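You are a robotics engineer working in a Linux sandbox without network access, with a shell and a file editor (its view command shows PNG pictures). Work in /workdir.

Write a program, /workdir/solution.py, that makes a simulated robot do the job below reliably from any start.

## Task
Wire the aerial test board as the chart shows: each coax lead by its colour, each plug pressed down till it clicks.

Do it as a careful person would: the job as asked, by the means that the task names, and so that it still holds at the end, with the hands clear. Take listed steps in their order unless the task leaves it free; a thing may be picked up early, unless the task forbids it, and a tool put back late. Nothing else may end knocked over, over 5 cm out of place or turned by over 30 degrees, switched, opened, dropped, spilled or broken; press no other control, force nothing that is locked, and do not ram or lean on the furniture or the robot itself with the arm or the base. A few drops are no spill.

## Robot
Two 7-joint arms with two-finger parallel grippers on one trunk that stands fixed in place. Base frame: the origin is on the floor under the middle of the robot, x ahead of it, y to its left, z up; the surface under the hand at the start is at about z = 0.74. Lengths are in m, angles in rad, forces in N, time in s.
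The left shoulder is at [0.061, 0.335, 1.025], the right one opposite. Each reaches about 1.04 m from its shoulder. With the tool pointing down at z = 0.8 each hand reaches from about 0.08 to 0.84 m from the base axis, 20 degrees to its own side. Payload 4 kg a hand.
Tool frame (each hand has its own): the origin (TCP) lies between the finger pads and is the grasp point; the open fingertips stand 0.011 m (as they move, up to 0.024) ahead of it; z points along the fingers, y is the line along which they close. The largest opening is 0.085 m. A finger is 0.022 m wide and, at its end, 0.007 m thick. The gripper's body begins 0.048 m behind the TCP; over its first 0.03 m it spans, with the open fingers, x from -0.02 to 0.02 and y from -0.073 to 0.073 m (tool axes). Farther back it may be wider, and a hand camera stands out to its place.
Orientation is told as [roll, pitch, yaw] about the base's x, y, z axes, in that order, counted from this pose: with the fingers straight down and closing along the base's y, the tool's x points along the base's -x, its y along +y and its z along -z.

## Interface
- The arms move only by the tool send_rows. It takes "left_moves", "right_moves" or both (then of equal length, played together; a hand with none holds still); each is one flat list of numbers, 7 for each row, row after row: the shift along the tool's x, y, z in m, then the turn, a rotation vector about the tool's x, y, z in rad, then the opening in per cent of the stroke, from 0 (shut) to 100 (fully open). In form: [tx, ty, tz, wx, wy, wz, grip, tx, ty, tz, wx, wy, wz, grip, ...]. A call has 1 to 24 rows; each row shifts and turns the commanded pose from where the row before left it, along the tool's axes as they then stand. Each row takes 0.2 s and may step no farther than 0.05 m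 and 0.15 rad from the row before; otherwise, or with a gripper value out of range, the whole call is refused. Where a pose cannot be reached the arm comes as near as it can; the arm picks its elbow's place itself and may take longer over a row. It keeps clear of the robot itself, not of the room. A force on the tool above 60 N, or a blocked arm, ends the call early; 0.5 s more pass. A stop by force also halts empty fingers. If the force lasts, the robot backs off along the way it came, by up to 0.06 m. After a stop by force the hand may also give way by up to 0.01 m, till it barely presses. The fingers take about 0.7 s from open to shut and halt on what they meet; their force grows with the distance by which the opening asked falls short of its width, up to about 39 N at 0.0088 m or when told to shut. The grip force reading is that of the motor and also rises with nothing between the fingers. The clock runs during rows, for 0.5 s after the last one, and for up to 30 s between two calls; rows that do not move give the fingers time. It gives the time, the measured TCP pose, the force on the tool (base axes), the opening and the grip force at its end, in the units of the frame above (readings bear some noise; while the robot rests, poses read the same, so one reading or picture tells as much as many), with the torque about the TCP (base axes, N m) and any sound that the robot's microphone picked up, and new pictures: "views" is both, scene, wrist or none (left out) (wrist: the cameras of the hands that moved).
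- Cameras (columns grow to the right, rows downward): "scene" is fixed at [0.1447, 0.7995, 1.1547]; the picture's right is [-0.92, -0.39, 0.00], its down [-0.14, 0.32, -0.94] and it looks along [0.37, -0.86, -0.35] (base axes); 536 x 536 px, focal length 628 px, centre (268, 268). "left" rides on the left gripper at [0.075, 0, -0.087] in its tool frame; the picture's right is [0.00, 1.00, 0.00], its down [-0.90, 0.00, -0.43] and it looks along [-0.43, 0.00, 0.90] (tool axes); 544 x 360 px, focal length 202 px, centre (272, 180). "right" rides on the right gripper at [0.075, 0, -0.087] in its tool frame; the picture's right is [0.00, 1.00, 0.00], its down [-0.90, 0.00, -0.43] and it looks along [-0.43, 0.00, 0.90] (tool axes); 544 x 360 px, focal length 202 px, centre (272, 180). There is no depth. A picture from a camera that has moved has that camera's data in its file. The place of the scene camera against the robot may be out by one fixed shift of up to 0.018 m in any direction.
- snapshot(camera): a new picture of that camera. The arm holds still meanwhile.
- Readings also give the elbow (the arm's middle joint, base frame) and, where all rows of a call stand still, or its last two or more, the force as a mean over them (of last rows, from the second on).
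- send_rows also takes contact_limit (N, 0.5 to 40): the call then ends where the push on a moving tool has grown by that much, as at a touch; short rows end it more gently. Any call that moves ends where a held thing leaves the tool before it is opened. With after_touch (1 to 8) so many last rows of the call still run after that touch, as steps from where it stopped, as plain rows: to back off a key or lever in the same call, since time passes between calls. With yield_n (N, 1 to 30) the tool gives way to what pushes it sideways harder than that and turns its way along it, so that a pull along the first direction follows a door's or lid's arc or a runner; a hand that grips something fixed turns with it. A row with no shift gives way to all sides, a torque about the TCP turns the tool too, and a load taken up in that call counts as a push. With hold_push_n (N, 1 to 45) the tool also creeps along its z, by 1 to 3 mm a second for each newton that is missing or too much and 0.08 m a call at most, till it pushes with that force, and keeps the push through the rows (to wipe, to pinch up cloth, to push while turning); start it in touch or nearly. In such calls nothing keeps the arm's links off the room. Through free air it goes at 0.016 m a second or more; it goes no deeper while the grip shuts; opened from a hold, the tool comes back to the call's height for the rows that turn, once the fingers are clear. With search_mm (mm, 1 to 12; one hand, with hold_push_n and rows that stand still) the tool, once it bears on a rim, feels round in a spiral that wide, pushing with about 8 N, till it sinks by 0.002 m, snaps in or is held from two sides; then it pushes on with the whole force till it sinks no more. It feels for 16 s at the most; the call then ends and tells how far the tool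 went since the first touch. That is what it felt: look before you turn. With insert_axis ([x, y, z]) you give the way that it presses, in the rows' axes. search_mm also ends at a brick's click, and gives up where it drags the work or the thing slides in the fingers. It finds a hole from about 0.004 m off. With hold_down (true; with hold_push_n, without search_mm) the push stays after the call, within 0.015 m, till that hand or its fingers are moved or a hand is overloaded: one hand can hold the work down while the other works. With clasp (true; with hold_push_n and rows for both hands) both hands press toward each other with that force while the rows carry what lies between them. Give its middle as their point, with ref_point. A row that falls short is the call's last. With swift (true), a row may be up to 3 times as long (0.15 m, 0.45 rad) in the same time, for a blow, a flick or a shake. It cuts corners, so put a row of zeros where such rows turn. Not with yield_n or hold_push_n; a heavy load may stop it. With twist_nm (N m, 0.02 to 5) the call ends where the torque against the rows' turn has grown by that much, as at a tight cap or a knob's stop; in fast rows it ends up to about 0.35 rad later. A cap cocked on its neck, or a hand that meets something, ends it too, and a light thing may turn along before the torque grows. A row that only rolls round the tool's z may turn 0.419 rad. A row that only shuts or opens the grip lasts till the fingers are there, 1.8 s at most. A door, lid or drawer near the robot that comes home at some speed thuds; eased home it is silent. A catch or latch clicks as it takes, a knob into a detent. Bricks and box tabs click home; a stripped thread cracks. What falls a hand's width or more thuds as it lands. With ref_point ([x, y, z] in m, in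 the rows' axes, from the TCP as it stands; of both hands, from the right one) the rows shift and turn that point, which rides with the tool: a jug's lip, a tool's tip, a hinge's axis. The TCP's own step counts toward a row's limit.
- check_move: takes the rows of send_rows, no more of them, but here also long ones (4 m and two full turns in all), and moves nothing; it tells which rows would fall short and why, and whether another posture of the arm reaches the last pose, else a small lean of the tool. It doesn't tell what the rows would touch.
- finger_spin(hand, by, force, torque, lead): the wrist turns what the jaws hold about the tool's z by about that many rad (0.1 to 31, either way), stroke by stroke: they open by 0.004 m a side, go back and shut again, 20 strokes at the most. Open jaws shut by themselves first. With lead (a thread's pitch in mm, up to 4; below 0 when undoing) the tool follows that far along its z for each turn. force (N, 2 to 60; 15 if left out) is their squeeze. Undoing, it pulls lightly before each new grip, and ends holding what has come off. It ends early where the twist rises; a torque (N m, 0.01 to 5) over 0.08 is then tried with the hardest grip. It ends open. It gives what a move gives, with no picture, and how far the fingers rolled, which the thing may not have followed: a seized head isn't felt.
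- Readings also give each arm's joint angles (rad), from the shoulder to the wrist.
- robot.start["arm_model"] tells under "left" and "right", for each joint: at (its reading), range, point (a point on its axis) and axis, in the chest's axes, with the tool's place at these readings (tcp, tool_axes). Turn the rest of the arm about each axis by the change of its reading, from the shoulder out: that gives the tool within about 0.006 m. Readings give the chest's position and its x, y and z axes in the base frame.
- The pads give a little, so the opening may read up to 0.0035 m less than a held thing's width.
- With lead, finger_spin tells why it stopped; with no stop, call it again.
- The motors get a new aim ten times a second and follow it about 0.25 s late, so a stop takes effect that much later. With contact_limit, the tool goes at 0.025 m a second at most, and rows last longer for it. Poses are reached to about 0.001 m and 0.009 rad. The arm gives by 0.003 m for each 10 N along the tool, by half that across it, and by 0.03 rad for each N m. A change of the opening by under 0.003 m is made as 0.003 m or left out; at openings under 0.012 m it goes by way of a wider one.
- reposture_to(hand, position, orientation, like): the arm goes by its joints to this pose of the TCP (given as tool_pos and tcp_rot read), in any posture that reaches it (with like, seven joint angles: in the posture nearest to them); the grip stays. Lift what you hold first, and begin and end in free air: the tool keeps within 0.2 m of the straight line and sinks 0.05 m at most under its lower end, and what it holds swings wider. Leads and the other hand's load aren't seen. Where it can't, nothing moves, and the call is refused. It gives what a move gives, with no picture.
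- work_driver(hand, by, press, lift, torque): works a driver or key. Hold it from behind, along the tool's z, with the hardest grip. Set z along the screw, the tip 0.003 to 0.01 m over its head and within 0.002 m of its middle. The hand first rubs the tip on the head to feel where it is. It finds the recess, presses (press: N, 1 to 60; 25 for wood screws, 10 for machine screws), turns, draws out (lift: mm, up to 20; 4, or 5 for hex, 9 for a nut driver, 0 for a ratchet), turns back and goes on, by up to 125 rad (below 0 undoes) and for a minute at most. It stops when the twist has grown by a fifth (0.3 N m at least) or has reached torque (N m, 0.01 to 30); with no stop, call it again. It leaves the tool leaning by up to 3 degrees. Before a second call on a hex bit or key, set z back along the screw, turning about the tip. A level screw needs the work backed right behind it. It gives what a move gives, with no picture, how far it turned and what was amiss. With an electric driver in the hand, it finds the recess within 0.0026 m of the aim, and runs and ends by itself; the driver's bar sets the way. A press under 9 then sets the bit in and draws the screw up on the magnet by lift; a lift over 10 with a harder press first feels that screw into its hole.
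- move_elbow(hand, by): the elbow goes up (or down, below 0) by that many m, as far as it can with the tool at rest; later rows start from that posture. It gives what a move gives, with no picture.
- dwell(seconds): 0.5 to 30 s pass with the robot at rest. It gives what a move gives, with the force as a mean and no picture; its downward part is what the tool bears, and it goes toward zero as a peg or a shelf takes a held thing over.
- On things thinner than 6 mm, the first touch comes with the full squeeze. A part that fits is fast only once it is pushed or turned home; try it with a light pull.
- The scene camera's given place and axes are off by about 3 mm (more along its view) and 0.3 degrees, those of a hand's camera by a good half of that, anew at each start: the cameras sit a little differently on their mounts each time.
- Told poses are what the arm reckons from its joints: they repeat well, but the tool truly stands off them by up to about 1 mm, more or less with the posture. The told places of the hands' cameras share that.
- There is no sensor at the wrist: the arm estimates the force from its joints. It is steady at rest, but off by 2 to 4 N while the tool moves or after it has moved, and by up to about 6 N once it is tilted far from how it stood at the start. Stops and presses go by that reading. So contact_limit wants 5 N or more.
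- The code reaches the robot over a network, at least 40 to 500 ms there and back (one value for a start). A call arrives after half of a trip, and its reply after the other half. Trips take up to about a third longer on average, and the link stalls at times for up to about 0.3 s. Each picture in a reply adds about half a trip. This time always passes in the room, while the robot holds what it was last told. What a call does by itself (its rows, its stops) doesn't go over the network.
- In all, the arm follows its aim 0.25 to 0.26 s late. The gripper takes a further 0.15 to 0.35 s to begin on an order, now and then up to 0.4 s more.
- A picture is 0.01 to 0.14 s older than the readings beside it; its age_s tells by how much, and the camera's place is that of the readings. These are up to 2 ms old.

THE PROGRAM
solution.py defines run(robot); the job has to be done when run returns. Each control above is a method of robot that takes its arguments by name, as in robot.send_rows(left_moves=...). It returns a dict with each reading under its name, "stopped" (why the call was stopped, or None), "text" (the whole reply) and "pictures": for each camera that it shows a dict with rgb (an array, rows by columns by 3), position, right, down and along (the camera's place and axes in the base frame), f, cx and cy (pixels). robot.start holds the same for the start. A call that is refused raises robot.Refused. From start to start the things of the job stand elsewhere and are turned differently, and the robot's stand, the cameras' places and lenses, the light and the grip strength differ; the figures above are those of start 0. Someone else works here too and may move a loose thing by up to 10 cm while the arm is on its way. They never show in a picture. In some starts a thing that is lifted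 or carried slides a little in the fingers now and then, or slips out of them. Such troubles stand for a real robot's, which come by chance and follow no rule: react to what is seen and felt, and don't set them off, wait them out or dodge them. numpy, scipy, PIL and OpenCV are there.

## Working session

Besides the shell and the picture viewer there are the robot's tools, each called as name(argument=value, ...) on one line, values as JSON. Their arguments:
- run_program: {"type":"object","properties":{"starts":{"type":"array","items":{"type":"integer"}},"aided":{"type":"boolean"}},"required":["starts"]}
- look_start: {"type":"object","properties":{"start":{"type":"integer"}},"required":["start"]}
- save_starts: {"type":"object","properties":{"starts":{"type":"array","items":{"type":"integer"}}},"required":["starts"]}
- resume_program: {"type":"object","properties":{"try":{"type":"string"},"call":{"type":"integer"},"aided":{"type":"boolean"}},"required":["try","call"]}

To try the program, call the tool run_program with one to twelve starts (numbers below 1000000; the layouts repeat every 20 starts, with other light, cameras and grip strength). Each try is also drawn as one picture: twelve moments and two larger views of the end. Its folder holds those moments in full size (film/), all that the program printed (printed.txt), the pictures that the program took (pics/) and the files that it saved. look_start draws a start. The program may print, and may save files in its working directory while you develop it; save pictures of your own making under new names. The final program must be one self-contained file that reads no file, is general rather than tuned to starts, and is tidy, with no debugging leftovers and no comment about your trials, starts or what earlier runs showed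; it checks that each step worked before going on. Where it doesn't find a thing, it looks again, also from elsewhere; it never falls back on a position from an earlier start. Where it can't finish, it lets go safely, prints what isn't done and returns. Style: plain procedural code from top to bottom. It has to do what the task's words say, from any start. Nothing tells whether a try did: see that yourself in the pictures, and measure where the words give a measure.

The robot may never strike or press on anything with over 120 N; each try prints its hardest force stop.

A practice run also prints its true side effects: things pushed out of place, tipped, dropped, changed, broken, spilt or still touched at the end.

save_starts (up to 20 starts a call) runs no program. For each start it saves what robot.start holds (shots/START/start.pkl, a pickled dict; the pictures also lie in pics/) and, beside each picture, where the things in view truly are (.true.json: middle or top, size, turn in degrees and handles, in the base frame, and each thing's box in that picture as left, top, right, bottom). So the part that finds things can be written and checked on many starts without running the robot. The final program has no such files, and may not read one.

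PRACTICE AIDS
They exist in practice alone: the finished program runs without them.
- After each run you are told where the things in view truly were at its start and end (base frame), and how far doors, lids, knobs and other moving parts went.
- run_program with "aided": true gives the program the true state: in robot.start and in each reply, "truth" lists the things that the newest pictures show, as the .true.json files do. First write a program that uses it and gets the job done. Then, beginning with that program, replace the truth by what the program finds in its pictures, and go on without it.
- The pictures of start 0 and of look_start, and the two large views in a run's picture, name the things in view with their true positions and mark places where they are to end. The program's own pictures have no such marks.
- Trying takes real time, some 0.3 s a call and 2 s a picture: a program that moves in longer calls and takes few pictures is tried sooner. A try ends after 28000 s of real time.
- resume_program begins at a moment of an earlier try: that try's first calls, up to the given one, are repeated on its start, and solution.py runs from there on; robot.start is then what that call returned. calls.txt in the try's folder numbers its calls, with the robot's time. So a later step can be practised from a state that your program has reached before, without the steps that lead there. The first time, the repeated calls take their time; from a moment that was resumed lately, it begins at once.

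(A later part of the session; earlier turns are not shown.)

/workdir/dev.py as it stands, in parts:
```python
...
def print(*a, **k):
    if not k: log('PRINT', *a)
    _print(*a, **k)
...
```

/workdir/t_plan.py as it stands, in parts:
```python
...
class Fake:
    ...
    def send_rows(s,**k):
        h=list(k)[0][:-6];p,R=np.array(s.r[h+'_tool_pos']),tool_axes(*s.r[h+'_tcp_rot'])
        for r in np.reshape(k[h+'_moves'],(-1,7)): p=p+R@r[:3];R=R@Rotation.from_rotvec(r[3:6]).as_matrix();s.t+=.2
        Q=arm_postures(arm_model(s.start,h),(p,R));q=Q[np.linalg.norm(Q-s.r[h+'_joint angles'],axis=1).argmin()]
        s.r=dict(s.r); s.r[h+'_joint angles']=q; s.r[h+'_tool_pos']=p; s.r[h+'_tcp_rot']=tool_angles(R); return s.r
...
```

```bash
cd /workdir && sed -n 330,640p src/d_job.py; cat x5.py; cat pp.py; cat pic.py; cat ctx.py
```

```text
        stance = shifted(hover, aside * heading(plan.side + np.pi / 2))
        if clearance(job, plan.hand, carried(np.vstack([HAND_BALLS, finger_balls(STROKE)]), *pose_of(stance))) < 0.008:
            stance = hover
        move(job, plan.hand, stance, STROKE)
        views.append(snapshot(job, plan.hand))
    job.views += views
    axis = plan.plug.axis
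    plug = fit_plug(views, [bench_mask(job, view, colour) for view in views], plan.plug.middle,
                    [(bearing(axis), -np.arcsin(axis[2]))])
    if not plug or plug.score < 0.6 or np.linalg.norm(plug.middle - plan.plug.middle) > 0.012 or plug.axis @ axis < 0.9:
        raise RuntimeError("the plug no longer lies where it was seen")
    plan.plug = plug
    if -plug.axis[2] < np.sin(STEEP):
        plan.side += wrap(grasp_yaws(plug)[0] - plan.side)


def pick_up(job, plan):
    """From over the plug, grip it and lift it a little: off the table, or out of its socket."""
    hand, grasp, source = plan.hand, grasp_stance(plan.plug, plan.lean, plan.side), plan.plug.socket
    move(job, hand, grasp_stance(plan.plug, plan.lean, plan.side, HOVER - 0.01), plan.gap, still=2)
    move(job, hand, grasp_stance(plan.plug, plan.lean, plan.side, 0.02), plan.gap)
    if move(job, hand, grasp, plan.gap, contact_limit=10):
        set_fingers(job, hand, 0, 6)
    if not holds_plug(job, hand):
        raise RuntimeError("the plug was not gripped cleanly")
    pops = job.pops
    move(job, hand, shifted(grasp, 0.04 * UP), 0, step=0.008)
    if source and (job.pops > pops or holds_plug(job, hand)):
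        job.pops = pops
        job.seated.remove(source)
        job.raised.pop(source, None)
    if not holds_plug(job, hand):
        raise RuntimeError("the plug slipped out of the fingers")


def slide_in_hand(job, colour, plan):
    """How far the held plug has slid toward its tip, as far as the hand's camera can tell."""
    if not holds_plug(job, plan.hand):
        raise RuntimeError("the plug slipped out of the fingers")
    view, (position, axes) = snapshot(job, plan.hand), measured_pose(job, plan.hand)
    upright = holding(plan.lean, np.zeros(3), np.pi / 2, 0)
    into_hand = axes @ pose_of(upright)[1].T
    shift, score = plug_shift(view, colour, position + into_hand @ (PLUG_MIDDLE * UP - upright[:3]), into_hand @ -UP)
    if score < 0.2:
        return 0
    if not -0.008 < shift < 0.012:
        raise RuntimeError("the plug does not sit rightly in the fingers")
    return shift


def push_down(job, hand, depth, force):
    """Go straight down, slowly, till the push has grown by this force.  Returns the hand's height."""
    move(job, hand, shifted(aimed_stance(job, hand), -depth * UP), 0, step=0.0015, contact_limit=force)
    job.aims[hand] = measured_pose(job, hand)
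    return job.aims[hand][0][2]


def lean_down(job, hand, shifts, **options):
    """Make these shifts while the hand bears straight down.  Returns the hand's height."""
    axes = job.aims[hand][1]
    rows = np.c_[shifts @ axes, np.zeros((len(shifts), 4))]
    take_note(job, hand, job.robot.send_rows(**{hand + "_moves": rows.ravel().tolist()}, insert_axis=(-UP @ axes).tolist(), **options), None)
    job.aims[hand] = measured_pose(job, hand)
    return job.aims[hand][0][2]


def place_hand(job, hand, stance):
    """Go to a stance close by, wherever the last push has left the hand."""
    if not swing(job, hand, pose_of(stance), joints(job, hand)):
        move(job, hand, stance, job.reply[hand + "_finger_gap"] * (not holds_plug(job, hand)))


def at_neck(job, name, lean, yaw):
    """The stance with the fingers' lowest edge at the neck of a plug that stands unclicked in a socket."""
    pitch = lean - np.pi / 2
    return np.r_[socket_top(job, name) + NECK_HEIGHT * UP - tool_axes(0, pitch, yaw) @ (FINGER_CORNER * [-1, 1, 1]), pitch, yaw]


def height_in_socket(job, hand, colour, name):
    """How far over its seat the hand's camera sees a plug in a socket, or None."""
    shift, score = plug_shift(snapshot(job, hand), colour, seated_middle(job, name) + CATCH * UP, -UP)
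    return CATCH - shift if score > 0.45 else None


def push_by_neck(job, hand, name, neck):
    """Bear on the shoulder of a plug that has stuck askew, and sway it till it stands straight and clicks."""
    clicks = job.clicks
    place_hand(job, hand, neck)
    if not 0.003 < set_fingers(job, hand, 0, 6) < 0.0135:
        return
    lean_down(job, hand, np.zeros((5, 3)), hold_push_n=24)
    for turn, count in ((2, 3), (0, 6), (1, 1), (2, 6), (3, 2), (0, 6)):
        for _ in range(count):
            if job.clicks == clicks:
                lean_down(job, hand, np.outer([0.001, 0.001, 0], heading(neck[4] + turn * np.pi / 2)), hold_push_n=24)
    if job.clicks > clicks:
        job.raised.pop(name)


def press_home(job, colour, plan):
    """Put the held plug into its socket, by feel if need be, and push till it clicks."""
    hand, clicks = plan.hand, job.clicks
    for width in (3, 5, 8):
        place_hand(job, hand, shifted(plan.goal, 0.018 * UP))
        rim = shifted(plan.goal, slide_in_hand(job, colour, plan) * UP)
        move(job, hand, shifted(rim, 0.005 * UP), 0, step=0.005, contact_limit=8)
        height = push_down(job, hand, 0.018, 8)
        if height > rim[2] - 0.0035:
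            height = lean_down(job, hand, np.zeros((5, 3)), hold_push_n=9, search_mm=width)
        if height < rim[2] - 0.002:
            push_down(job, hand, 0.024, 25)
            if job.clicks > clicks:
                break
            seen = height_in_socket(job, hand, colour, plan.socket)
            if height < rim[2] - 0.0035 if seen is None else seen < CATCH + 0.003:
                break
        move(job, hand, shifted(aimed_stance(job, hand), 0.02 * UP), 0, step=0.008)
    else:
        raise RuntimeError("the plug did not find its socket")
    job.seated.add(plan.socket)
    job.bends[plan.socket] = plan.goal[4] + plan.bend
    if job.clicks == clicks:
        job.raised[plan.socket] = CATCH
        set_fingers(job, hand, 0.023, 5)
        push_by_neck(job, hand, plan.socket, at_neck(job, plan.socket, plan.lean, plan.goal[4]))


def press_again(job, colour, name, chance):
    """Look closely at a plug that may not be home, and push it down if it is not."""
    costs = [(cost + chance(), hand, lean, yaw) for hand in HANDS for lean in LEANS for yaw, cost in
             zip(YAWS, seat_costs(SimpleNamespace(**{**vars(job), "seated": job.seated - {name}}), hand, lean, name))]
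    for cost, hand, lean, yaw in sorted(costs)[:20]:
        neck = at_neck(job, name, lean, yaw)
        postures = route_postures(job, hand, route([drawn_back(neck, HOVER), neck]), False)
        if np.isfinite(cost) and postures is not None:
            break
    else:
        raise RuntimeError(f"no hand reaches the plug in {name}")
    take_turn(job, hand)
    travel(job, hand, drawn_back(neck, HOVER), postures[0])
    try:
        move(job, hand, drawn_back(neck, HOVER - 0.01), 0.032, still=2)
        move(job, hand, neck, 0.032, contact_limit=8)
        seen = height_in_socket(job, hand, colour, name)
        if seen is None or seen > 2 * CATCH:
            job.seated.remove(name)
        if name not in job.seated or seen < CATCH / 2:
            job.raised.pop(name)
        else:
            push_by_neck(job, hand, name, neck)
    finally:
        let_go(job, hand, 0.032)


def put_down(job, plan, corners):
    """Lay a held plug on the table again: a first plug on the landing place, a second where it lay."""
    here = aimed_stance(job, plan.hand)
    nearest = np.argmin([np.linalg.norm(corner[:3] - here[:3]) for corner in corners])
    here[4] = corners[nearest][4] + wrap(here[4] - corners[nearest][4])
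    way = corners[nearest::-1]
    if plan.landing is not None:
        way = [corners[nearest], corners[-2], holding(plan.lean, plan.landing + (0.04 + PLUG_RADIUS) * UP, 0, corners[-1][4])]
    follow(job, plan.hand, [here] + way)
    move(job, plan.hand, shifted(way[-1], -0.038 * UP), 0, contact_limit=8)


def carry_out(job, colour, plan):
    """Go to the planned plug, grip it, bring it to its goal and leave it there."""
    take_turn(job, plan.hand)
    travel(job, plan.hand, grasp_stance(plan.plug, plan.lean, plan.side, HOVER), plan.posture)
    if plan.plug.socket is None:
        job.hints[colour] = [np.r_[plan.plug.middle[:2], TABLE]]
        sight_plug(job, colour, plan)
    corners = carry_corners(job, plan)
    try:
        pick_up(job, plan)
        follow(job, plan.hand, corners)
        if plan.landing is not None:
            job.hints[colour] = [np.r_[(0.6 * plan.landing + 0.4 * plan.goal[:3])[:2], TABLE]]
        if plan.socket:
            press_home(job, colour, plan)
        else:
            move(job, plan.hand, shifted(plan.goal, 0.002 * UP), 0, contact_limit=8)
    except RuntimeError:
        if holds_plug(job, plan.hand):
            put_down(job, plan, corners)
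        job.hints[colour] = [np.r_[job.aims[plan.hand][0][:2], TABLE]] + job.hints.get(colour, [])
        raise
    finally:
        let_go(job, plan.hand, plan.gap)


def seat_again(job, colour, name, clutter, chance):
    """Draw the plug out of a socket and seat it afresh; a loose second plug is set down anew on the way."""
    plug = SimpleNamespace(middle=seated_middle(job, name) + job.raised.get(name, 0) * UP, axis=-UP, score=1.0, socket=name)
    without = SimpleNamespace(**{**vars(job), "seated": job.seated - {name}})
    plan = choose_plan(without, colour, [plug], socket_goals(without, colour, clutter, chance), clutter, chance)
    if plan is None:
        raise RuntimeError(f"no hand can take the plug in {name}")
    carry_out(job, colour, plan)


def advance_lead(job, colour, chance):
    """Seat one more plug of a lead, or else bring the lead into a better place for it."""
    anchors = [name for name in job.wiring[colour] if name in job.seated]
    for name in anchors:
        if name in job.raised:
            return press_again(job, colour, name, chance)
    plugs, clutter = survey(job, colour, 4 if anchors else 10)
    plan = plugs and choose_plan(job, colour, plugs, socket_goals(job, colour, clutter, chance), clutter, chance)
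    if not plan and anchors:
        return seat_again(job, colour, anchors[0], clutter, chance)
    if not plugs:
        raise RuntimeError("no loose plug was found")
    plan = plan or choose_plan(job, colour, plugs, table_goals(job, colour, clutter), clutter, chance)
    if not plan:
        raise RuntimeError("no hand can take a plug")
    carry_out(job, colour, plan)


def check_sockets(job):
    """Look at the seated plugs from both sides and from above.  Note those that are gone and, after a pop, those in doubt."""
    views, popped = [], job.pops
    for side in (1, -1, 0):
        for u, pitch in ((-0.13, -0.55), (-0.11, -0.4), (-0.09, -0.2)) if side else ((-0.03, 0),):
            eye = to_base(job.board, (u, 0.16 * side, 0.19 if side else 0.36))
            try:
                views.append((side, look(job, HANDS[side < 0], eye, pitch, job.board[2] - 0.5 * side)))
                break
            except RuntimeError:
                continue
    job.pops -= popped
    for colour, ends in job.wiring.items():
        for name in job.seated.intersection(ends):
            fits = [(side, *plug_shift(view, colour, seated_middle(job, name), -UP)) for side, view in views]
            if all(score < 0.45 for _, _, score in fits) and any(socket_pixel(view, socket_top(job, name)) is not None for _, view in views):
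                job.seated.remove(name)
                job.raised.pop(name, None)
            elif popped and not any(side and score > 0.6 and shift > -CATCH / 2 for side, shift, score in fits):
                job.raised[name] = CATCH


def unwired(job, colour):
    return [name for name in job.wiring[colour] if name not in job.seated or name in job.raised]


def wire_lead(job, colour, dice):
    for attempt in range(7):
        if job.pops:
            check_sockets(job)
        if not unwired(job, colour):
            return
        try:
            advance_lead(job, colour, lambda: 0.7 * max(0, attempt - 1) * dice.random())
        except RuntimeError as trouble:
            print(f"{colour} lead: {trouble}")


def lead_order(job):
    """From right to left, first the leads to the back row, then those that arch over them along the front row."""
    places = {colour: np.array([SOCKETS[name] for name in ends]) for colour, ends in job.wiring.items()}
    return sorted(places, key=lambda colour: (-places[colour][:, 0].max(), places[colour][:, 1].min()))


def wire_board(job):
    dice = np.random.default_rng(0)
    for _ in range(3):
        for colour in lead_order(job):
            wire_lead(job, colour, dice)
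        check_sockets(job)
        if not any(unwired(job, colour) for colour in job.wiring):
            return


def run(robot):
    job = SimpleNamespace(robot=robot, reply=robot.start, clicks=0, pops=0, seated=set(), raised={}, bends={}, wiring={}, hints={}, views=[],
                          arms={hand: arm_model(robot.start, hand) for hand in HANDS},
                          mounts={hand: np.zeros(6) for hand in HANDS},
                          board=np.array([0.45, 0.0, 0.0]), chart=np.array([0.65, 0.0, 0.0]))
    job.aims = {hand: measured_pose(job, hand) for hand in HANDS}
    job.idle = {hand: arm_balls(job.arms[hand], joints(job, hand)[None])[0] for hand in HANDS}
    try:
        find_board(job)
        read_chart(job)
        wire_board(job)
        for hand in HANDS:
            rest(job, hand)
    except RuntimeError as trouble:
        print(f"stopped: {trouble}")
    missing = [f"{colour} to {name}" for colour in job.wiring for name in unwired(job, colour)]
    if missing or not job.wiring:
        print("not done:", ", ".join(missing) or "no lead is wired")
    else:
        print("done: all leads are wired as the chart shows, and every plug has clicked")
def variant(job, plan, V):
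    goal = plan.goal
    hanging = np.r_[plan.landing - HANG_AHEAD * heading(goal[4]) - HANG_ASIDE * heading(goal[4] + plan.bend) + HANG_HEIGHT * UP, 0, goal[4]]
    inward = heading(bearing(goal[:3] - plan.landing))
    top = [shifted(hanging, 0.07 * UP), shifted(hanging, -0.03 * UP)]
    end = [shifted(goal, 0.015 * UP), shifted(goal, 0.002 * UP)]
    before = shifted(goal, 0.015 * UP - 0.03 * heading(goal[4]))
    if V == 0: return top + [np.r_[plan.landing + 0.11 * inward + 0.15 * UP, goal[3] / 2, goal[4]], shifted(goal, 0.05 * UP)] + end
    if V == 1: return top + [np.r_[plan.landing + 0.11 * inward + 0.11 * UP, goal[3] / 2, goal[4]], before] + end
    if V == 2: return top + [np.r_[plan.landing + 0.06 * inward - 0.04 * heading(goal[4]) + 0.10 * UP, 0, goal[4]], np.r_[before[:2], goal[2] + 0.03, 0, goal[4]], before] + end
    if V == 3: return top + [np.r_[plan.landing + 0.06 * inward - 0.04 * heading(goal[4]) + 0.10 * UP, goal[3], goal[4]], before] + end
def wire_board(job):
    dice = np.random.default_rng(int(job.board[0] * 1e6))
    colour = 'yellow' if SIDE > 0 else 'purple'; _S.colour = colour
    for colour in (('yellow', 'red', 'green') if SIDE > 0 else ('purple', 'blue')):
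        plugs, clutter = survey(job, colour, 4)
        goals = [g for g in socket_goals(job, colour, clutter, lambda: 0) if g['lean'] > 0.6]
        plan = plugs and choose_plan(job, colour, plugs, goals, clutter, lambda: 0)
        if plan: break
    _S.colour = colour
    take_turn(job, plan.hand); travel(job, plan.hand, grasp_stance(plan.plug, plan.lean, plan.side, HOVER), plan.posture)
    sight_plug(job, colour, plan); corners = carry_corners(job, plan); pick_up(job, plan); follow(job, plan.hand, corners[:3])
    here = corners[2]; side = np.sign(np.sin(plan.bend)); t0 = _time.time(); n = 0
    names = ['source OUT', 'source OUT', 'amplifier IN', 'amplifier IN', 'amplifier OUT'] if SIDE > 0 else ['splitter OUT 2', 'splitter OUT 1']
    for _ in range(400):
        if n >= 30 or not holds_plug(job, plan.hand): break
        name = names[dice.integers(len(names))]; V = dice.integers(4); nat = dice.choice([-30, 0, 30]); b = SIDE * dice.choice([75, 90, 105, 120])
        yaw = np.radians(b + nat) - plan.bend; yaw = here[4] + wrap(yaw - here[4])
        plan.goal = over_socket(job, name, plan.lean, yaw, 0); top = socket_top(job, name)
        plan.landing = np.r_[top[:2], TABLE] + LANDING_RADIUS * heading(np.radians(b))
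        cs = [here] + variant(job, plan, V)
        if not np.isfinite(stance_cost(job, plan.hand, plan.goal, 0.015)) or clearance(job, plan.hand, np.array([carried(HAND_BALLS, *pose_of(s)) for s in route(cs)])).min() < 0.006: continue
        if route_postures(job, plan.hand, route(cs), True) is None: continue
        follow(job, plan.hand, cs[:-1]); move(job, plan.hand, cs[-1], 0); n += 1
        job.robot.snapshot(camera='scene'); T = [t for t in _tp(colour) if np.linalg.norm(t[0] - top) > 0.04]
        if not T: job.robot.snapshot(camera=plan.hand); T = [t for t in _tp(colour) if np.linalg.norm(t[0] - top) > 0.04]
        if T:
            c, y, d = T[0]; log('LAND', name.replace(' ', '_'), V, int(side), nat, b, '%.3f %.0f %.0f %.0f %.3f' % (np.linalg.norm((c - top)[:2]), np.degrees(wrap(bearing(c - top) - np.radians(b))), np.degrees(wrap(np.radians(y - b))), d, c[2] - TABLE))
        else: log('LOST', name, V)
        move(job, plan.hand, shifted(cs[-1], 0.05 * UP), 0); follow(job, plan.hand, [shifted(cs[-1], 0.05 * UP), np.r_[(cs[-1][:2] + cs[1][:2]) / 2, TABLE + 0.27, 0, yaw], cs[1]]); here = cs[1]
    _print('landings', n); raise SystemExit
SIDE = 1
import sys,re,glob,numpy as np
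# per-plug summary: pp.py run... ; one line per advance_lead
SH={'amplifier ':'amp','earth block ':'ear','splitter ':'spl','source ':'src','meter ':'met'}
def arr(s): return np.array(s.split(),float)
W=lambda a:(a+180)%360-180
ONLYBAD='-b' in sys.argv
for a in [x for x in sys.argv[1:] if x[0]!='-']:
  for f in sorted(glob.glob(f'runs/{a}*/log.txt')):
    print('##',f.split('/')[1]);txt=open(f).read();prev=None
    for blk in re.split(r'(?=\[ *[\d.]+ #\d+\] === SEAT)',txt)[1:]:
        m=re.match(r'\[ *[\d.]+ #(\d+)\] === SEAT (\w+)',blk);out=[f'#{m[1]} {m[2][:3]}'];c=m[2];bad=False
        n=len(re.findall(r'FOUND',blk));first=True
        for l in blk.split('\n'):
            if (m:=re.search(r'FOUND none',l)): out.append('-')
            elif (m:=re.search(r'FOUND \w+ \[(.*?)\] yaw (\S+) dip (\S+)',l)):
                if prev and prev[0]==c and first:
                    d=arr(m[1])[:2]-prev[1];out.append('[r%.2f b%+.0f t%+.0f d%s]'%(np.hypot(*d),W(np.degrees(np.arctan2(d[1],d[0]))-prev[2]),W(float(m[2])-prev[2]),m[3]));first=False
            elif 'PLAN NONE' in l: out.append('NONE');bad=True
            elif (m:=re.search(r'PLAN (\w)\w+ (.*?) tilt (\S+) cost (\S+) lean (\S+) gyaw (\S+) yaw (\S+) gap \S+ land (None|\[.*?\]).*bend (\S+) top ?(?:\[(.*?)\])?',l)):
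                s=m[2]
                for k,v in SH.items(): s=s.replace(k,v)
                o=f'{m[1].upper()} {s.replace(" ","")} c{m[4]} {m[5]}/{m[6]}>{m[7]}';prev=None;o+={'1':'+','-1':'-'}.get(re.search(r'sense (\S+)',l+' sense 0')[1],'')
                if m[8]!='None' and m[10]:
                    d=arr(m[8][1:-1])-arr(m[10]);b=np.degrees(np.arctan2(d[1],d[0]));o+=' land%.0f nat%+.0f'%(b,W(float(m[7])+float(m[9])-b));prev=(c,arr(m[10]),b)
                out.append(o)
            elif 'AGAIN' in l: out.append('AGAIN');bad=True
            elif (m:=re.search(r'SLIDE (\S+)',l)):
                if abs(float(m[1]))>3: out.append('s'+m[1])
            elif 'FEEL_' in l: out.append('F')
            elif 'ROCK_' in l: out.append('R')
            elif (m:=re.search(r'PRESSED off \[(.*?)\]',l)): out.append('UNCL' if 'UNCL' in l else 'OK%.0f'%arr(m[1])[2]);bad|='UNCL' in l
            elif 'REPRESS' in l: out.append(l[l.index('REPRESS'):]);bad=True
            elif (m:=re.search(r'PRINT (?:\w+ lead: )?(?:the )?(.*)',l)): out.append('!'+m[1][:32]);bad=True
            elif 'CHECKED' in l: out.append(l[l.index('CHECKED'):][:60])
            elif 'REFUSED' in l: out+=['REF']*(out[-1]!='REF');bad=True
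            elif (m:=re.search(r'#(\d+)\].*(pop|thud|Error|left the tool|above 60|blocked)',l)): out.append(m[2]+'#'+m[1]);bad=True
        if bad or not ONLYBAD: print(' '.join(out))
import sys,os,re
from ds import pics
# pic.py scale cols run:call[:crop] ... -> the last picture at or before a call
fs=[]
for a in sys.argv[3:]:
    run,call,*crop=a.split(':');P=pics('runs/'+run);k=None
    for l in open(f'runs/{run}/log.txt'):
        m=re.search(r'#(\d+)\].*snap \w+ pic (\d+)',l)
        if m and int(m[1])<=int(call): k=int(m[2])
    fs.append(':'.join([P[k-1]]+crop))
os.system(f'python3 vw.py {sys.argv[1]} {sys.argv[2]} '+' '.join(fs))
import sys,re
# ctx.py run pattern nth before after
f=f'runs/{sys.argv[1]}/log.txt'; L=open(f).read().split('\n')
idx=[i for i,l in enumerate(L) if re.search(sys.argv[2],l)]
i=idx[int(sys.argv[3])]
for l in L[max(0,i-int(sys.argv[4])):i+1+int(sys.argv[5])]:
    l=re.sub(r'array|\s+(?=\s)|Q \[.*','',l); l=re.sub(r'^\[ ?[\d.]+ (#\d+)\]',r'\1',l)
    if 'snap' in l and 'heard' not in l and '-p' not in sys.argv: continue
    print(l[:200])
```

```bash
cd /workdir && python3 pp.py 023 | cut -c1-200; python3 ctx.py 023_start1 '#273' 0 14 4
```

```text
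## 023_start0
#21 pur R splOUT2 c3.6 38/25>-45 land-114 nat-21 OK-2
#51 pur [r0.15 b+4 t-17 d16] R metB c2.9 45/49>-60- !plug was not gripped cleanly
#75 pur R metB c3.0 45/49>-60- s5.0 F OK-2
#106 blu R splOUT1 c4.5 38/-3>-45 land-108 nat-27 OK-2
#140 blu [r0.14 b+5 t-36 d46] R metA c3.8 45/36>-60- OK-2
#174 yel - - L srcOUT c1.2 45/6>-0 land84 nat+6 F OK-3
#226 yel [r0.11 b-25 t+42 d26] L earIN c7.3 38/-54>15+ OK-0
#262 red L ampOUT c4.1 38/-24>-0 land90 nat+0 F OK-2
#295 red [r0.19 b-10 t+36 d28] L splIN c7.4 38/-54>0+ OK-1
#329 gre L ampIN c3.5 31/75>15 land102 nat+3 OK-0
#360 gre [r0.11 b-24 t+43 d25] L earOUT c7.2 38/-35>0+ F R UNCL
#424 gre REPRESS earth block OUT R CHECKED 10 {} !done: all leads are wired as the
## 023_start1
#21 pur R splOUT2 c4.7 45/19>-105 land-48 nat+33 OK-2
#52 pur [r0.14 b-4 t+51 d16] R metB c2.9 38/-177>-60+ OK0
#85 blu R splOUT1 c5.5 38/-5>-30 land-90 nat-30 OK-2
#118 blu [r0.16 b-2 t-14 d48] R metA c4.4 45/76>-60- F OK-4
#157 yel - - - - - - - - - !no loose plug was found
#214 yel - L srcOUT c3.4 45/-2>15 land78 nat+27 F R OK26 pop#273 CHECKED 5 {}
#288 yel [r0.12 b-2 t+56 d16] L earIN c7.4 38/-46>45+ OK0
#322 red L ampOUT c4.3 45/8>15 land108 nat-3 F OK-2
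#358 red [r0.16 b-21 t+25 d16] L splIN c7.2 38/-47>-0+ !plug was not gripped cleanly
#378 red L splIN c7.1 38/-46>0+ !plug was not gripped cleanly
#395 red L splIN c7.3 38/-45>-15+ !plug was not gripped cleanly
## 023_start2
#21 pur R splOUT2 c2.7 45/-14>-105 land-36 nat+21 OK-2
#52 pur [r0.13 b-10 t+44 d17] R metB c2.5 38/-172>-225+ !plug no longer lies where it was
#65 pur R metB c3.7 38/75>120+ OK-0
#97 blu R splOUT1 c4.7 38/15>-45 land-108 nat-27 REF !right arm refused a move
#103 blu [r0.29 b+18 t-57 d-0] R splOUT1 c4.7 38/16>-45 land-108 nat-27 OK-2
#139 blu [r0.16 b+3 t-25 d49] R metA c5.3 45/47>-45- OK-1
#172 yel L srcOUT c1.2 45/2>30 land120 nat+0 OK-0
#209 yel [r0.13 b-34 t+5 d18] L earIN c6.3 45/-55>15+ OK-4
#243 red L ampOUT c3.0 45/10>15 land102 nat+3 OK-1
#275 red [r0.13 b-24 t+29 d16] L splIN c7.7 38/-49>-0+ OK-1
#310 gre L ampIN c5.7 31/-0>-135 land108 nat+27 OK-1
#345 gre [r0.06 b+31 t-39 d47] L earOUT c5.4 38/-111>0+ REF !left arm refused a move
#356 gre L earOUT c5.7 31/-111>15+ REF !left arm refused a move
## 023_start4
#20 pur - R splOUT2 c4.9 38/-12>135 land-108 nat-27 F R OK30
#67 pur [r0.12 b-36 t+20 d17] NONE AGAIN R splOUT2 c2.9 45/-105>-105 land-108 nat-27 pop#82 OK-0
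#98 pur [r0.13 b-1 t+45 d-0] NONE AGAIN R splOUT2 c3.3 45/-105>-90 land-108 nat-12 pop#111 OK-1
#128 pur [r0.14 b-10 t+36 d-0] NONE AGAIN R splOUT2 c3.2 45/-105>-105 land-102 nat-18 pop#141 OK-1
#157 pur [r0.11 b+18 t+64 d-0] NONE
## 023_start6
#22 pur R splOUT2 c1.7 38/-14>-45 land-108 nat-27 OK-0
#53 pur [r0.13 b+14 t-44 d24] R metB c2.7 45/28>135+ F OK-1
#87 blu R splOUT1 c4.8 45/-4>-30 land-108 nat-12 OK-0
#121 blu [r0.12 b+16 t-38 d26] R metA c4.8 38/34>-60- left the tool#139 !right arm was stopped: stopped (
#143 blu NONE AGAIN R splOUT1 c6.4 45/-60>-60 land-102 nat-18 pop#156 OK-1
#171 blu [r0.13 b+18 t-39 d17] R metA c5.7 38/39>-60- OK-0
#203 yel - L srcOUT c2.8 45/20>30 land96 nat+24 OK-1
#240 yel [r0.07 b-40 t+47 d39] NONE AGAIN L srcOUT c3.5 45/45>45 land132 nat-12 pop#259 OK-0
#275 yel - [r0.06 b-38 t+35 d25] NONE
## 023_start8
#22 pur R splOUT2 c5.7 45/-16>-105 land-42 nat+27 F OK-2
#54 pur [r0.15 b-4 t+44 d17] L metB c1.7 45/-178>-135+ OK-0
#88 blu R splOUT1 c4.4 45/-5>-30 land-108 nat-12 OK-1
#121 blu [r0.15 b+7 t-35 d41] L metA c4.0 45/37>-60- F R UNCL
#188 blu REPRESS meter A R
#205 yel - L srcOUT c1.3 45/16>30 land96 nat+24 F OK-4
#249 yel [r0.10 b-27 t+59 d65] R earIN c5.1 45/0>0+ F R OK30
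#294 red L ampOUT c8.4 45/-8>-135 land102 nat+33 OK-0
#327 red [r0.14 b+15 t-25 d26] R splIN c7.8 45/-103>-15+ F R OK30
#371 gre L ampIN c5.3 38/7>-135 land108 nat+27 OK-0
#408 gre [r0.09 b+42 t-27 d16] NONE AGAIN L ampIN c5.5 45/-135>-135 land108 nat+27 left the tool#429 !plug slipped out of the fingers
#433 gre [r0.01 b+133 t-47 d9] NONE L None c2.3 -4/-119>-0 !plug was not gripped cleanly
#454 gre NONE L None c2.3 -4/-118>0 !plug was not gripped cleanly
#260 send l [0.5374, 0.0894, 0.8544] [ -1. -47. 16.] F [-0.3, -0.9, 22.5] gap 0.0038 G 40.4 
#261 send l [0.5378, 0.0892, 0.8543] [ -1. -46. 16.] F [-3.7, -0.5, 24.8] gap 0.0038 G 40.1 
#262 send l [0.5383, 0.0897, 0.8542] [ -1. -46. 16.] F [-5.3, -1.4, 23.6] gap 0.0046 G 40.0 
#263 send l [0.5388, 0.09, 0.8542] [ -0. -46. 16.] F [-9.0, -0.9, 24.4] gap 0.0046 G 40.8 
#264 send l [0.539, 0.0902, 0.8543] [ -0. -46. 15.] F [-11.1, -0.5, 24.8] gap 0.0046 G 40.1 
#265 send l [0.5395, 0.0904, 0.8543] [ -0. -46. 15.] F [-14.6, 0.1, 24.1] gap 0.0046 G 40.6 
#266 send l [0.5394, 0.0908, 0.8541] [ -0. -46. 15.] F [-12.4, -2.7, 23.0] gap 0.0046 G 41.0 
#267 send l [0.5393, 0.0909, 0.8541] [ -1. -46. 15.] F [-9.5, -2.0, 24.1] gap 0.0046 G 40.6 
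#268 send l [0.5391, 0.091, 0.8541] [ -1. -46. 16.] F [-7.7, -2.3, 23.7] gap 0.0046 G 40.2 
#269 send l [0.5388, 0.0906, 0.8539] [ -1. -46. 16.] F [-4.6, -1.3, 24.9] gap 0.0046 G 40.6 
#270 send l [0.538, 0.0908, 0.8538] [ -1. -46. 16.] F [-1.6, -1.7, 23.9] gap 0.0046 G 39.8 
#271 send l [0.5376, 0.0909, 0.8538] [ -1. -47. 16.] F [0.9, -1.8, 23.7] gap 0.0046 G 41.0 
#272 send l [0.5364, 0.0902, 0.8525] [ -1. -46. 16.] F [1.7, -1.2, 22.4] gap 0.0046 G 40.1 heard: snap 
#272 PRESSED off [ 4.9 0.4 26.4] 
#273 send l [0.5383, 0.0863, 0.8665] [ -2. -46. 17.] F [2.5, -0.6, -1.3] gap 0.0318 G 0.0 heard: pop 
#274 send l [0.5033, 0.0838, 0.8701] [ 0. -45. 15.] F [3.2, -1.5, -1.3] gap 0.0318 G 0.1 
#275 send l [0.4774, 0.0759, 0.9586] [ 0. -45. 15.] F [2.2, -1.1, -2.3] gap 0.0318 G 0.0 
#276 send l [0.4775, 0.0757, 0.9582] [ 1. -45. 15.] F [2.2, -1.1, -2.2] gap 0.0851 G 0.1 
#277 repo l [0.3853, 0.0719, 0.8948] [ 0. -32. -29.] F [3.5, -2.1, 0.0] gap 0.0851 G 0.0 
```

```bash
cd /workdir && python3 ctx.py 023_start4 'PRESSED' 0 12 3; echo; python3 ctx.py 023_start8 'PRESSED off.*30' 0 12 2; echo;  python3 ctx.py 023_start1 'ROCK_' 0 8 6
```

```text
#55 send r [0.3842, -0.2983, 0.8067] [ 0. -53. 133.] F [-1.4, -8.9, 8.8] gap 0.0153 G 27.5 the right tool went since the first touch: [0.0, 0.0005, -0.004] 
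#56 send r [0.3825, -0.2968, 0.7998] [ 0. -54. 135.] F [-5.3, -2.6, 2.9] gap 0.0148 G 28.0 stopped in row 15 (right hand): the force on the tool changed by as much as was asked; the commanded pose now
#57 shift purple [ 0.3701 -0.285 0.799 ] [0.002 0.468]
#57 HEIGHT 0.002999999999999986 true [([-0.0011, 0.002 , 0.004 ])]
#58 send r [0.3825, -0.2969, 0.7998] [ 0. -54. 135.] F [-1.4, -0.9, 1.1] gap 0.0237 G 0.0 
#58 ROCK_ splitter OUT 2
#59 repo r [0.3785, -0.2937, 0.8415] [ 0. -52. 135.] F [0.1, -1.9, -0.2] gap 0.0237 G 0.0 
#60 send r [0.3786, -0.2932, 0.8418] [ 0. -52. 135.] F [0.3, -2.1, 1.1] gap 0.0041 G 25.1 
#61 send r [0.3792, -0.2926, 0.839] [ -0. -53. 136.] F [-2.8, -1.4, 22.0] gap 0.0048 G 25.1 
#62 send r [0.3794, -0.2936, 0.8384] [ -0. -53. 136.] F [-1.8, -0.5, 22.0] gap 0.0048 G 24.6 
#63 send r [0.3822, -0.2965, 0.8345] [ -0. -53. 136.] F [1.2, -2.3, 16.0] gap 0.0048 G 25.3 heard: snap 
#63 PRESSED off [-1.5 2.1 29.5] 
#64 send r [0.3817, -0.2964, 0.8365] [ -0. -53. 136.] F [-0.9, -1.2, -1.0] gap 0.0321 G 0.1 
#65 send r [0.4067, -0.3211, 0.8552] [ 0. -52. 135.] F [-2.1, -1.3, -1.3] gap 0.0321 G 0.2 
#66 send r [0.4281, -0.343, 0.9394] [ -0. -52. 135.] F [-1.0, -1.7, -0.9] gap 0.0321 G 0.1 


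#249 send l [0.5308, 0.0892, 0.836] [ 0. -45. 15.] F [2.9, -1.0, 0.9] gap 0.0147 G 44.0 stopped in row 8 (left hand): the force on the tool changed by as much as was asked; the commanded pose now lies
#249 FEEL_ {'hold_push_n': 9, 'search_mm': 3}
#250 send l [0.5347, 0.0913, 0.831] [ -1. -46. 16.] F [2.9, -1.9, -0.4] gap 0.0147 G 43.6 the left tool went since the first touch: [0.0027, 0.002, -0.0052] | stopped in row 5 (left hand): it sank and
#251 send l [0.5351, 0.0909, 0.8287] [ -0. -47. 16.] F [1.6, -0.6, 0.3] gap 0.0147 G 43.5 stopped in row 13 (left hand): the force on the tool changed by as much as was asked; the commanded pose now l
#252 shift yellow [0.5492 0.0945 0.817 ] [0.002 0.8507]
#252 HEIGHT 0.002999999999999986 true [([0.0028, 0.0015, 0.004 ])]
#253 send l [0.5344, 0.091, 0.8284] [ -1. -46. 16.] F [2.0, -0.9, -1.3] gap 0.0234 G 0.1 
#253 ROCK_ source OUT
#254 repo l [0.5405, 0.092, 0.8609] [ 0. -45. 15.] F [2.3, -0.6, -2.4] gap 0.0234 G 0.0 
#255 send l [0.5405, 0.092, 0.8612] [ 0. -45. 15.] F [2.0, -0.5, -1.4] gap 0.0035 G 40.7 
#256 send l [0.5423, 0.0898, 0.8581] [ -1. -47. 16.] F [1.0, -0.3, 22.6] gap 0.0046 G 40.5 
#257 send l [0.5418, 0.0896, 0.8578] [ -1. -47. 16.] F [3.7, -0.3, 23.7] gap 0.0046 G 40.3 
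#258 send l [0.5405, 0.0892, 0.8573] [ -1. -47. 16.] F [5.1, -1.1, 23.2] gap 0.0046 G 40.2 
#259 send l [0.5371, 0.0877, 0.8568] [ -1. -47. 16.] F [4.2, -1.5, 23.7] gap 0.0046 G 40.6 Traceback (most recent call last):
  File "/workdir/ctx.py", line 5, in <module>
    i=idx[int(sys.argv[3])]
      ~~~^^^^^^^^^^^^^^^^^^
IndexError: list index out of range
```

```bash
cd /workdir && cat x4.py; grep -n "#27[1-4]" runs/023_start1/log.txt | cut -c1-400; sed -n 270,275p runs/023_start1/calls.txt | cut -c1-400; ls runs | tr '\n' ' '
```

```text
CASE = ('/workdir/runs/017_start6/state_149.pkl', 'left', 45, 30, 'source OUT', 'yellow')
MODE = 'boot'
def run(robot):
    f, hand, lean, yaw, name, colour = CASE
    state, _ = _pickle.load(open(f, 'rb')); job = SimpleNamespace(robot=_Proxy(robot), **state)
    job.reply = robot.start; job.aims = {h: measured_pose(job, h) for h in HANDS}
    goal = over_socket(job, name, np.radians(lean), np.radians(yaw), 0)
    def tr(tag):
        job.robot.snapshot(camera=hand)
        for t in _S.truth:
            if t['name'] == colour + ' coax plug' and np.linalg.norm(t['centre'] - seated_middle(job, name)) < .03: _print(tag, np.round((t['centre'] - seated_middle(job, name)) * 1000, 1), 'tilt', t['tilt'], 'hand', np.round((measured_pose(job, hand)[0] - goal[:3]) * 1000, 1), job.reply[hand + '_finger_gap'], job.reply[hand + '_ft_force'], job.clicks)
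    def at(shift): swing(job, hand, pose_of(shifted(goal, np.array(shift))), joints(job, hand))
    tr('start')
    at([0, 0, -0.004]); tr('centred')
    set_fingers(job, hand, 0.022, 5); tr('open')
    R = pose_of(goal)[1]; top = socket_top(job, name)
    st = np.r_[top + (0.041 - 0.004) * UP - R @ (FINGER_CORNER * [-1, 1, 1]), goal[3:]]
    swing(job, hand, pose_of(st), joints(job, hand)); tr('up')
    set_fingers(job, hand, 0, 6); tr('shut')
    def rows(*way):
        r = np.c_[np.array(way, float) @ R, np.zeros((len(way), 4))]
        take_note(job, hand, job.robot.send_rows(**{hand + "_moves": r.ravel().tolist()}, hold_push_n=24, insert_axis=(-UP @ R).tolist()), None)
    h = heading(goal[4])
    rows(*[0 * h] * 5); tr('down')
    for d in (1, 1, -1, -1, -1, -1, -1, -1):
        rows(d * 0.001 * h, d * 0.001 * h, 0 * h); tr('sway')
        if job.clicks > 4: break
    job.aims[hand] = measured_pose(job, hand)
    set_fingers(job, hand, 0.03, 5); tr('free')
352:[ 501.1 #271]    send l [0.5376, 0.0909, 0.8538] [ -1. -47.  16.] F [0.9, -1.8, 23.7] gap 0.0046 G 41.0   Q [ 0.22  0.97 -0.98  2.01  1.81  1.41  0.69]
353:[ 502.3 #272]    send l [0.5364, 0.0902, 0.8525] [ -1. -46.  16.] F [1.7, -1.2, 22.4] gap 0.0046 G 40.1  heard: snap Q [ 0.22  0.97 -0.98  2.01  1.8   1.42  0.69]
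354:[ 502.3 #272] PRESSED off [ 4.9  0.4 26.4] 
355:[ 505.9 #273]    send l [0.5383, 0.0863, 0.8665] [ -2. -46.  17.] F [2.5, -0.6, -1.3] gap 0.0318 G 0.0  heard: pop Q [ 0.21  0.94 -1.    2.    1.78  1.4   0.71]
356:[ 507.3 #274]    send l [0.5033, 0.0838, 0.8701] [  0. -45.  15.] F [3.2, -1.5, -1.3] gap 0.0318 G 0.1   Q [ 0.26  0.91 -1.02  2.04  1.69  1.43  0.69]
270 499.9 s send_rows
271 501.1 s send_rows
272 502.3 s send_rows
273 505.9 s send_rows
274 507.3 s send_rows
275 508.7 s send_rows
002_start0 003_start0 004_start0 005_start0 006_start0 007_start0 008_start0 009_start0 010_start0 011_start0 012_start0 012_start1 012_start4 013_start1 014_start1 015_start0 015_start1 015_start2 015_start4 015_start7 015_start8 017_start0 017_start1 017_start2 017_start4 017_start6 017_start8 018_start6 019_start6 020_start6 021_start6 022_start6 023_start0 023_start1 023_start2 023_start4 023_start6 023_start8 024_start0 024_start2 024_start3 024_start5 024_start8 
```

```bash
cd /workdir && cat > solution.py <<'EOF'
import numpy as np
def run(robot):
    def show(t, r): print(t, r['time_s'], r['left_tool_pos'], np.round(np.degrees(r['left_tcp_rot']),1), r['left_ft_force'], r['left_finger_gap'], r['left_grasp_force'], r['stopped'], [l for l in r['text'].split('\n') if l and not l.startswith(('left_','right_','chest','time'))])
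    show('start', robot.start)
    show('dwell', robot.dwell(seconds=1))
    show('still', robot.send_rows(left_moves=[0]*7))
    show('still', robot.send_rows(left_moves=[0]*14))
    show('open', robot.send_rows(left_moves=[0]*6+[15]))
    show('open', robot.send_rows(left_moves=[0]*6+[37]))
    show('open', robot.send_rows(left_moves=([0]*6+[37])*3))
EOF
```

```text
(no output)
```

resume_program(try="023_start1", call=272, aided=true)

```text
start 1: the program ran to its end; ended at 511 s after 6 calls; force stops 0; side effects: none; picture: runs/025_start1/film.png
truly, at the start (base frame, m): yellow coax lead middle [0.454, 0.316, 0.743]; yellow coax plug middle [0.354, 0.335, 0.747], turned -89.0 degrees; yellow coax plug middle [0.355, 0.292, 0.747], turned -89.0 degrees; green coax lead middle [0.516, 0.19, 0.743]; green coax plug middle [0.44, 0.253, 0.747], turned -124.0 degrees; green coax plug middle [0.415, 0.217, 0.747], turned -124.0 degrees; red coax lead middle [0.479, 0.444, 0.743]; red coax plug middle [0.377, 0.444, 0.747], turned -77.0 degrees; red coax plug middle [0.386, 0.401, 0.747], turned -77.0 degrees; blue coax lead middle [0.387, -0.272, 0.743]; blue coax plug middle [0.289, -0.243, 0.747], turned -95.0 degrees; blue coax plug middle [0.286, -0.286, 0.747], turned -95.0 degrees; purple coax lead middle [0.516, -0.265, 0.743]; purple coax plug middle [0.415, -0.28, 0.747], turned -68.0 degrees; purple coax plug middle [0.432, -0.32, 0.747], turned -70.0 degrees; wiring chart middle [0.736, -0.088, 0.873], turned -94.0 degrees
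truly, at the end (base frame, m): yellow coax lead middle [0.636, 0.1, 0.836]; yellow coax plug middle [0.603, 0.182, 0.755], turned -160.0 degrees; yellow coax plug middle [0.552, 0.095, 0.817], turned -85.0 degrees; green coax lead middle [0.515, 0.19, 0.743]; green coax plug middle [0.438, 0.252, 0.748], turned -126.0 degrees; green coax plug middle [0.415, 0.217, 0.748], turned -124.0 degrees; red coax lead middle [0.479, 0.444, 0.743]; red coax plug middle [0.377, 0.444, 0.747], turned -77.0 degrees; red coax plug middle [0.386, 0.404, 0.747], turned -81.0 degrees; blue coax lead middle [0.503, -0.114, 0.869]; blue coax plug middle [0.42, -0.139, 0.794], turned -122.0 degrees; blue coax plug middle [0.551, -0.043, 0.812], turned 147.0 degrees; purple coax lead middle [0.491, -0.156, 0.892]; purple coax plug middle [0.55, -0.093, 0.812], turned -180.0 degrees; purple coax plug middle [0.421, -0.184, 0.795], turned 169.0 degrees; wiring chart middle [0.736, -0.088, 0.873], turned -94.0 degrees
start 502.3 [0.5364, 0.0903, 0.8526] [ -0.7 -46.5  15.8] [1.7, -1.2, 22.4] 0.0046 40.4 None ["left joints allow a turn about the tool's z of: [2.443, -3.84]", 'heard: snap']
dwell 503.9 [0.5363, 0.0902, 0.8526] [ -0.7 -46.5  15.8] [1.6, -1.3, 22.3] 0.0046 40.1 None []
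still 504.7 [0.5363, 0.0902, 0.8526] [ -0.7 -46.5  15.8] [1.7, -1.2, 22.3] 0.0046 40.3 None ["left joints allow a turn about the tool's z of: [2.443, -3.84]"]
still 505.7 [0.5362, 0.0902, 0.8526] [ -0.7 -46.5  15.8] [1.4, -1.3, 22.3] 0.0046 40.4 None ["left joints allow a turn about the tool's z of: [2.443, -3.84]"]
open 508.5 [0.5383, 0.0898, 0.8592] [ -0.9 -47.4  16. ] [1.9, -1.5, -3.0] 0.0129 0.1 None ["left joints allow a turn about the tool's z of: [2.269, -4.014]", 'heard: pop']
open 509.9 [0.5383, 0.0898, 0.8592] [ -0.9 -47.4  16. ] [1.9, -1.4, -3.0] 0.0318 0.1 None ["left joints allow a turn about the tool's z of: [2.269, -4.014]"]
open 511.1 [0.5383, 0.0898, 0.8592] [ -0.9 -47.4  16. ] [1.9, -1.5, -3.0] 0.0318 0.1 None ["left joints allow a turn about the tool's z of: [2.269, -4.014]"]
```

```bash
cd /workdir && cp -r src src_023 && python3 ctx.py 023_start2 REFUSED 0 4 2; grep -n "REFUSED" runs/023_start2/log.txt | cut -c1-330; grep -B3 "REFUSED" runs/023_start2/log.txt | grep -o "Q \[.*" ; cat t_plan.py; cat t_none.py
```

```text
#102 FOUND blue [ 0.4108 -0.3856 0.7475] yaw -165 dip -0 score 0.89 ERR [ 1.8 -0.6 0.5] dyaw -1 truedip 0
#102 FOUND blue [ 0.4228 -0.4277 0.7475] yaw -165 dip -0 score 0.89 ERR [1.8 0.3 0.5] dyaw -1 truedip 0
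#102 PLAN right splitter OUT 1 tilt 0 cost 4.7 lean 38 gyaw 15 yaw -45 gap 0.032 land [ 0.3443 -0.3719] plug [ 0.4108 -0.3856 0.7475] sense 0 bend -90 top [ 0.42 -0.1389]
#103 repo r [0.6247, -0.1804, 0.9283] [ 50. -12. -14.] F [1.0, -2.8, 0.9] gap 0.0853 G 0.0 
#103 REFUSED reposture_to it found no way there; nothing moved
#103 PRINT blue lead: the right arm refused a move
#103 === SEAT blue real 129
139:[ 224.5 #103] REFUSED reposture_to it found no way there; nothing moved
480:[ 770.1 #356] REFUSED reposture_to it found no way there; nothing moved
497:[ 793.0 #367] REFUSED reposture_to it found no way there; nothing moved
Q [ 0.33  0.77  0.76  1.76  1.62 -1.35  0.97]
Q [ 0.52 -0.09  0.82  2.   -1.07  0.95 -1.74]
Q [ 0.5  -0.05  0.79  2.   -1.05  0.93 -1.74]
from core import *
import core,pickle,time,json,sys
np.set_printoptions(precision=3,suppress=True,linewidth=170)
W={'red': ['amplifier OUT', 'splitter IN'], 'yellow': ['earth block IN', 'source OUT'], 'green': ['amplifier IN', 'earth block OUT'], 'blue': ['splitter OUT 1','meter A'], 'purple': ['splitter OUT 2','meter B']}
RNG=np.random.default_rng(1)
class Fake:
    class Refused(Exception): pass
    def __init__(s,st): s.start=st; s.r=dict(st); s.t=0; s.n=0
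    def reposture_to(s,hand,position,orientation,like):
        s.t+=1+np.abs(np.array(like)-s.r[hand+'_joint angles']).max()/0.33; s.n+=1
        s.r=dict(s.r); s.r[hand+'_joint angles']=like; s.r[hand+'_tool_pos']=position; s.r[hand+'_tcp_rot']=orientation; return s.r
    def send_rows(s,**k):
        h=list(k)[0][:-6];p,R=np.array(s.r[h+'_tool_pos']),tool_axes(*s.r[h+'_tcp_rot'])
        for r in np.reshape(k[h+'_moves'],(-1,7)): p=p+R@r[:3];R=R@Rotation.from_rotvec(r[3:6]).as_matrix();s.t+=.2
        Q=arm_postures(arm_model(s.start,h),(p,R));q=Q[np.linalg.norm(Q-s.r[h+'_joint angles'],axis=1).argmin()]
        s.r=dict(s.r); s.r[h+'_joint angles']=q; s.r[h+'_tool_pos']=p; s.r[h+'_tcp_rot']=tool_angles(R); return s.r
def mkjob(i):
    st=pickle.load(open(f'shots/{i}/start.pkl','rb'));robot=Fake(st)
    job = SimpleNamespace(robot=robot, reply=robot.start, clicks=0, pops=0, seated=set(), wiring=W, hints={}, views=[],arms={hand: arm_model(robot.start, hand) for hand in HANDS})
    job.aims = {hand: measured_pose(job, hand) for hand in HANDS}
    job.idle = {hand: arm_balls(job.arms[hand], joints(job, hand)[None])[0] for hand in HANDS}
    V=[develop(st['pictures'][h]) for h in HANDS];job.board=fit_board(match_board(V)[0],list(zip(HANDS,V)))[0]
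    th=[t for c in('left','right','scene') for t in json.load(open(f'shots/{i}/pics/000_{c}.true.json'))['things']]
    ch=[t for t in th if 'chart' in t['name']]
    job.chart=job.board+[0.22,0,0]
    if ch: y=np.radians(ch[0]['yaw']+90);job.chart=np.r_[(ch[0]['centre']-0.096*heading(y))[:2],y]
    P={c:{tuple(t['centre']):t for t in th if t['name']==c+' coax plug'} for c in W}
    P={c:[SimpleNamespace(middle=np.array(t['centre'])+[0,0,0.0005],axis=plug_axis(np.radians(t['yaw']-90),np.radians(90-t['tilt'])),score=0.9,socket=None) for t in P[c].values()] for c in W}
    return job,P
if __name__=='__main__':
  for i in map(int,sys.argv[1:]):
    job,P=mkjob(i);print('\n',i,job.board[:2],end='')
    for h in HANDS: rest(job,h)
    for c in lead_order(job):
        pl=P[c];CL={o:np.array([p.middle-x*p.axis for p in P[o] for x in np.arange(-.02,.14,.005)]).reshape(-1,3) for o in P if o==c or not set(W[o])&job.seated}
        for k in range(2):
            t=time.time();t0=job.robot.t;n0=job.robot.n
            try:
                if not pl: raise RuntimeError('unseen')
                plan=choose_plan(job,c,pl,socket_goals(job,c,CL,lambda:0),CL,lambda:0) or choose_plan(job,c,pl,table_goals(job,c,CL),CL,lambda:0)
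                if not plan or not plan.socket: raise RuntimeError('relay '+str(plan and (plan.hand,round(plan.lean,2))))
                t1=time.time()-t
                take_turn(job,plan.hand);travel(job,plan.hand,grasp_stance(plan.plug,plan.lean,plan.side,HOVER),plan.posture);ta=job.robot.t-t0
                cs=carry_corners(job,plan);move(job,plan.hand,cs[0],0);follow(job,plan.hand,cs);move(job,plan.hand,plan.goal,0);let_go(job,plan.hand,.03)
                L=None if plan.landing is None else from_base(job.board,plan.landing)[:2]
                print(' '+c[0]+str(list(SOCKETS).index(plan.socket))+plan.hand[0].upper()+'%.1f/%.0f/%.0f>%.0f'%(plan.cost,*np.degrees([plan.lean,plan.side,plan.goal[4]]))+('%+d'%plan.sense if L is None else '@%.0f'%np.degrees(bearing(plan.landing-socket_top(job,plan.socket))))+('t' if plan.tilt else '')+('(%.0fs)'%t1 if t1>8 else ''),end='')
                if k==0:
                    f=socket_top(job,plan.socket);p=resting_plug(f,bearing(plan.landing-f)+RNG.normal(0,.2),np.sign(np.sin(plan.bend)),RNG.uniform(.10,.17));p.axis=plug_axis(bearing(p.axis)+RNG.normal(0,.25),.45);p.score=.9;p.socket=None;pl=[p];job.hints[c]=[np.r_[p.middle[:2],TABLE]]
            except RuntimeError as e: print(' '+c[0]+'FAIL:'+str(e)[:24],end='');pl=[]
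            job.seated.add(plan.socket if pl else W[c][k])
    print(' T%.0f'%job.robot.t,end='')
from core import *
import core,pickle,re,glob,sys,collections
np.set_printoptions(precision=3,suppress=True,linewidth=170)
def cases(runs,pat='PLAN NONE'):
  for a in runs:
    for f in sorted(glob.glob(f'runs/{a}*/log.txt')):
      for blk in re.split(r'(?=\[ *[\d.]+ #\d+\] === SEAT)',open(f).read())[1:]:
        m=re.match(r'\[ *[\d.]+ #(\d+)\] === SEAT (\w+)',blk)
        if pat not in blk: continue
        F=re.findall(r'FOUND \w+ \[(.*?)\] yaw (\S+) dip (\S+)',blk.split('PLAN')[0])
        if not F: continue
        st,_=pickle.load(open(f.replace('log.txt',f'state_{m[1]}.pkl'),'rb'));job=SimpleNamespace(**st)
        if len(job.seated&set(job.wiring[m[2]]))!=1: continue
        p=F[-1];plug=SimpleNamespace(middle=np.array(p[0].split(),float),axis=plug_axis(*np.radians([float(p[1]),float(p[2])])),score=.9,socket=None)
        job.idle={h:arm_balls(job.arms[h],min(zip(*free_postures(job,h,REST[h])),key=lambda x:x[1])[0][None])[0] if 0 else job.idle[h] for h in HANDS}
        yield f.split('/')[1]+'#'+m[1],job,m[2],plug
if __name__=='__main__':
  for tag,job,c,plug in cases(sys.argv[1:]):
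    CL={c:np.array([plug.middle-x*plug.axis for x in np.arange(-.02,.1,.005)])}
    goals=socket_goals(job,c,CL,lambda:0)
    print(tag,c[:3],'uv',from_base(job.board,plug.middle),'xy',plug.middle[:2].round(2),'gyaw %.0f dip %.0f'%tuple(np.degrees([bearing(-plug.axis),-np.arcsin(plug.axis[2])])),'goals',dict(collections.Counter(g['hand'][0] for g in goals)),end=' ')
    why=collections.Counter()
    for h in HANDS:
      for L in LEANS:
        for away in (0,HOVER):
          s=grasp_stance(plug,L,bearing(-plug.axis),away);b,f=carried(HAND_BALLS,*pose_of(s)),carried(finger_balls(.03),*pose_of(s))
          w='body' if clearance(job,h,b)<.003 else 'fing' if clearance(job,h,f)<.0003 else 'arm' if not len(free_postures(job,h,s)[1]) else 'ok'
          if w!='ok': break
        why[h[0]+':'+w]+=1
    p=choose_plan(job,c,[plug],goals,CL,lambda:0)
    print(dict(why),p and (p.hand[0],round(p.cost,1),np.degrees([p.lean,p.goal[4]]).round(),p.sense))
```

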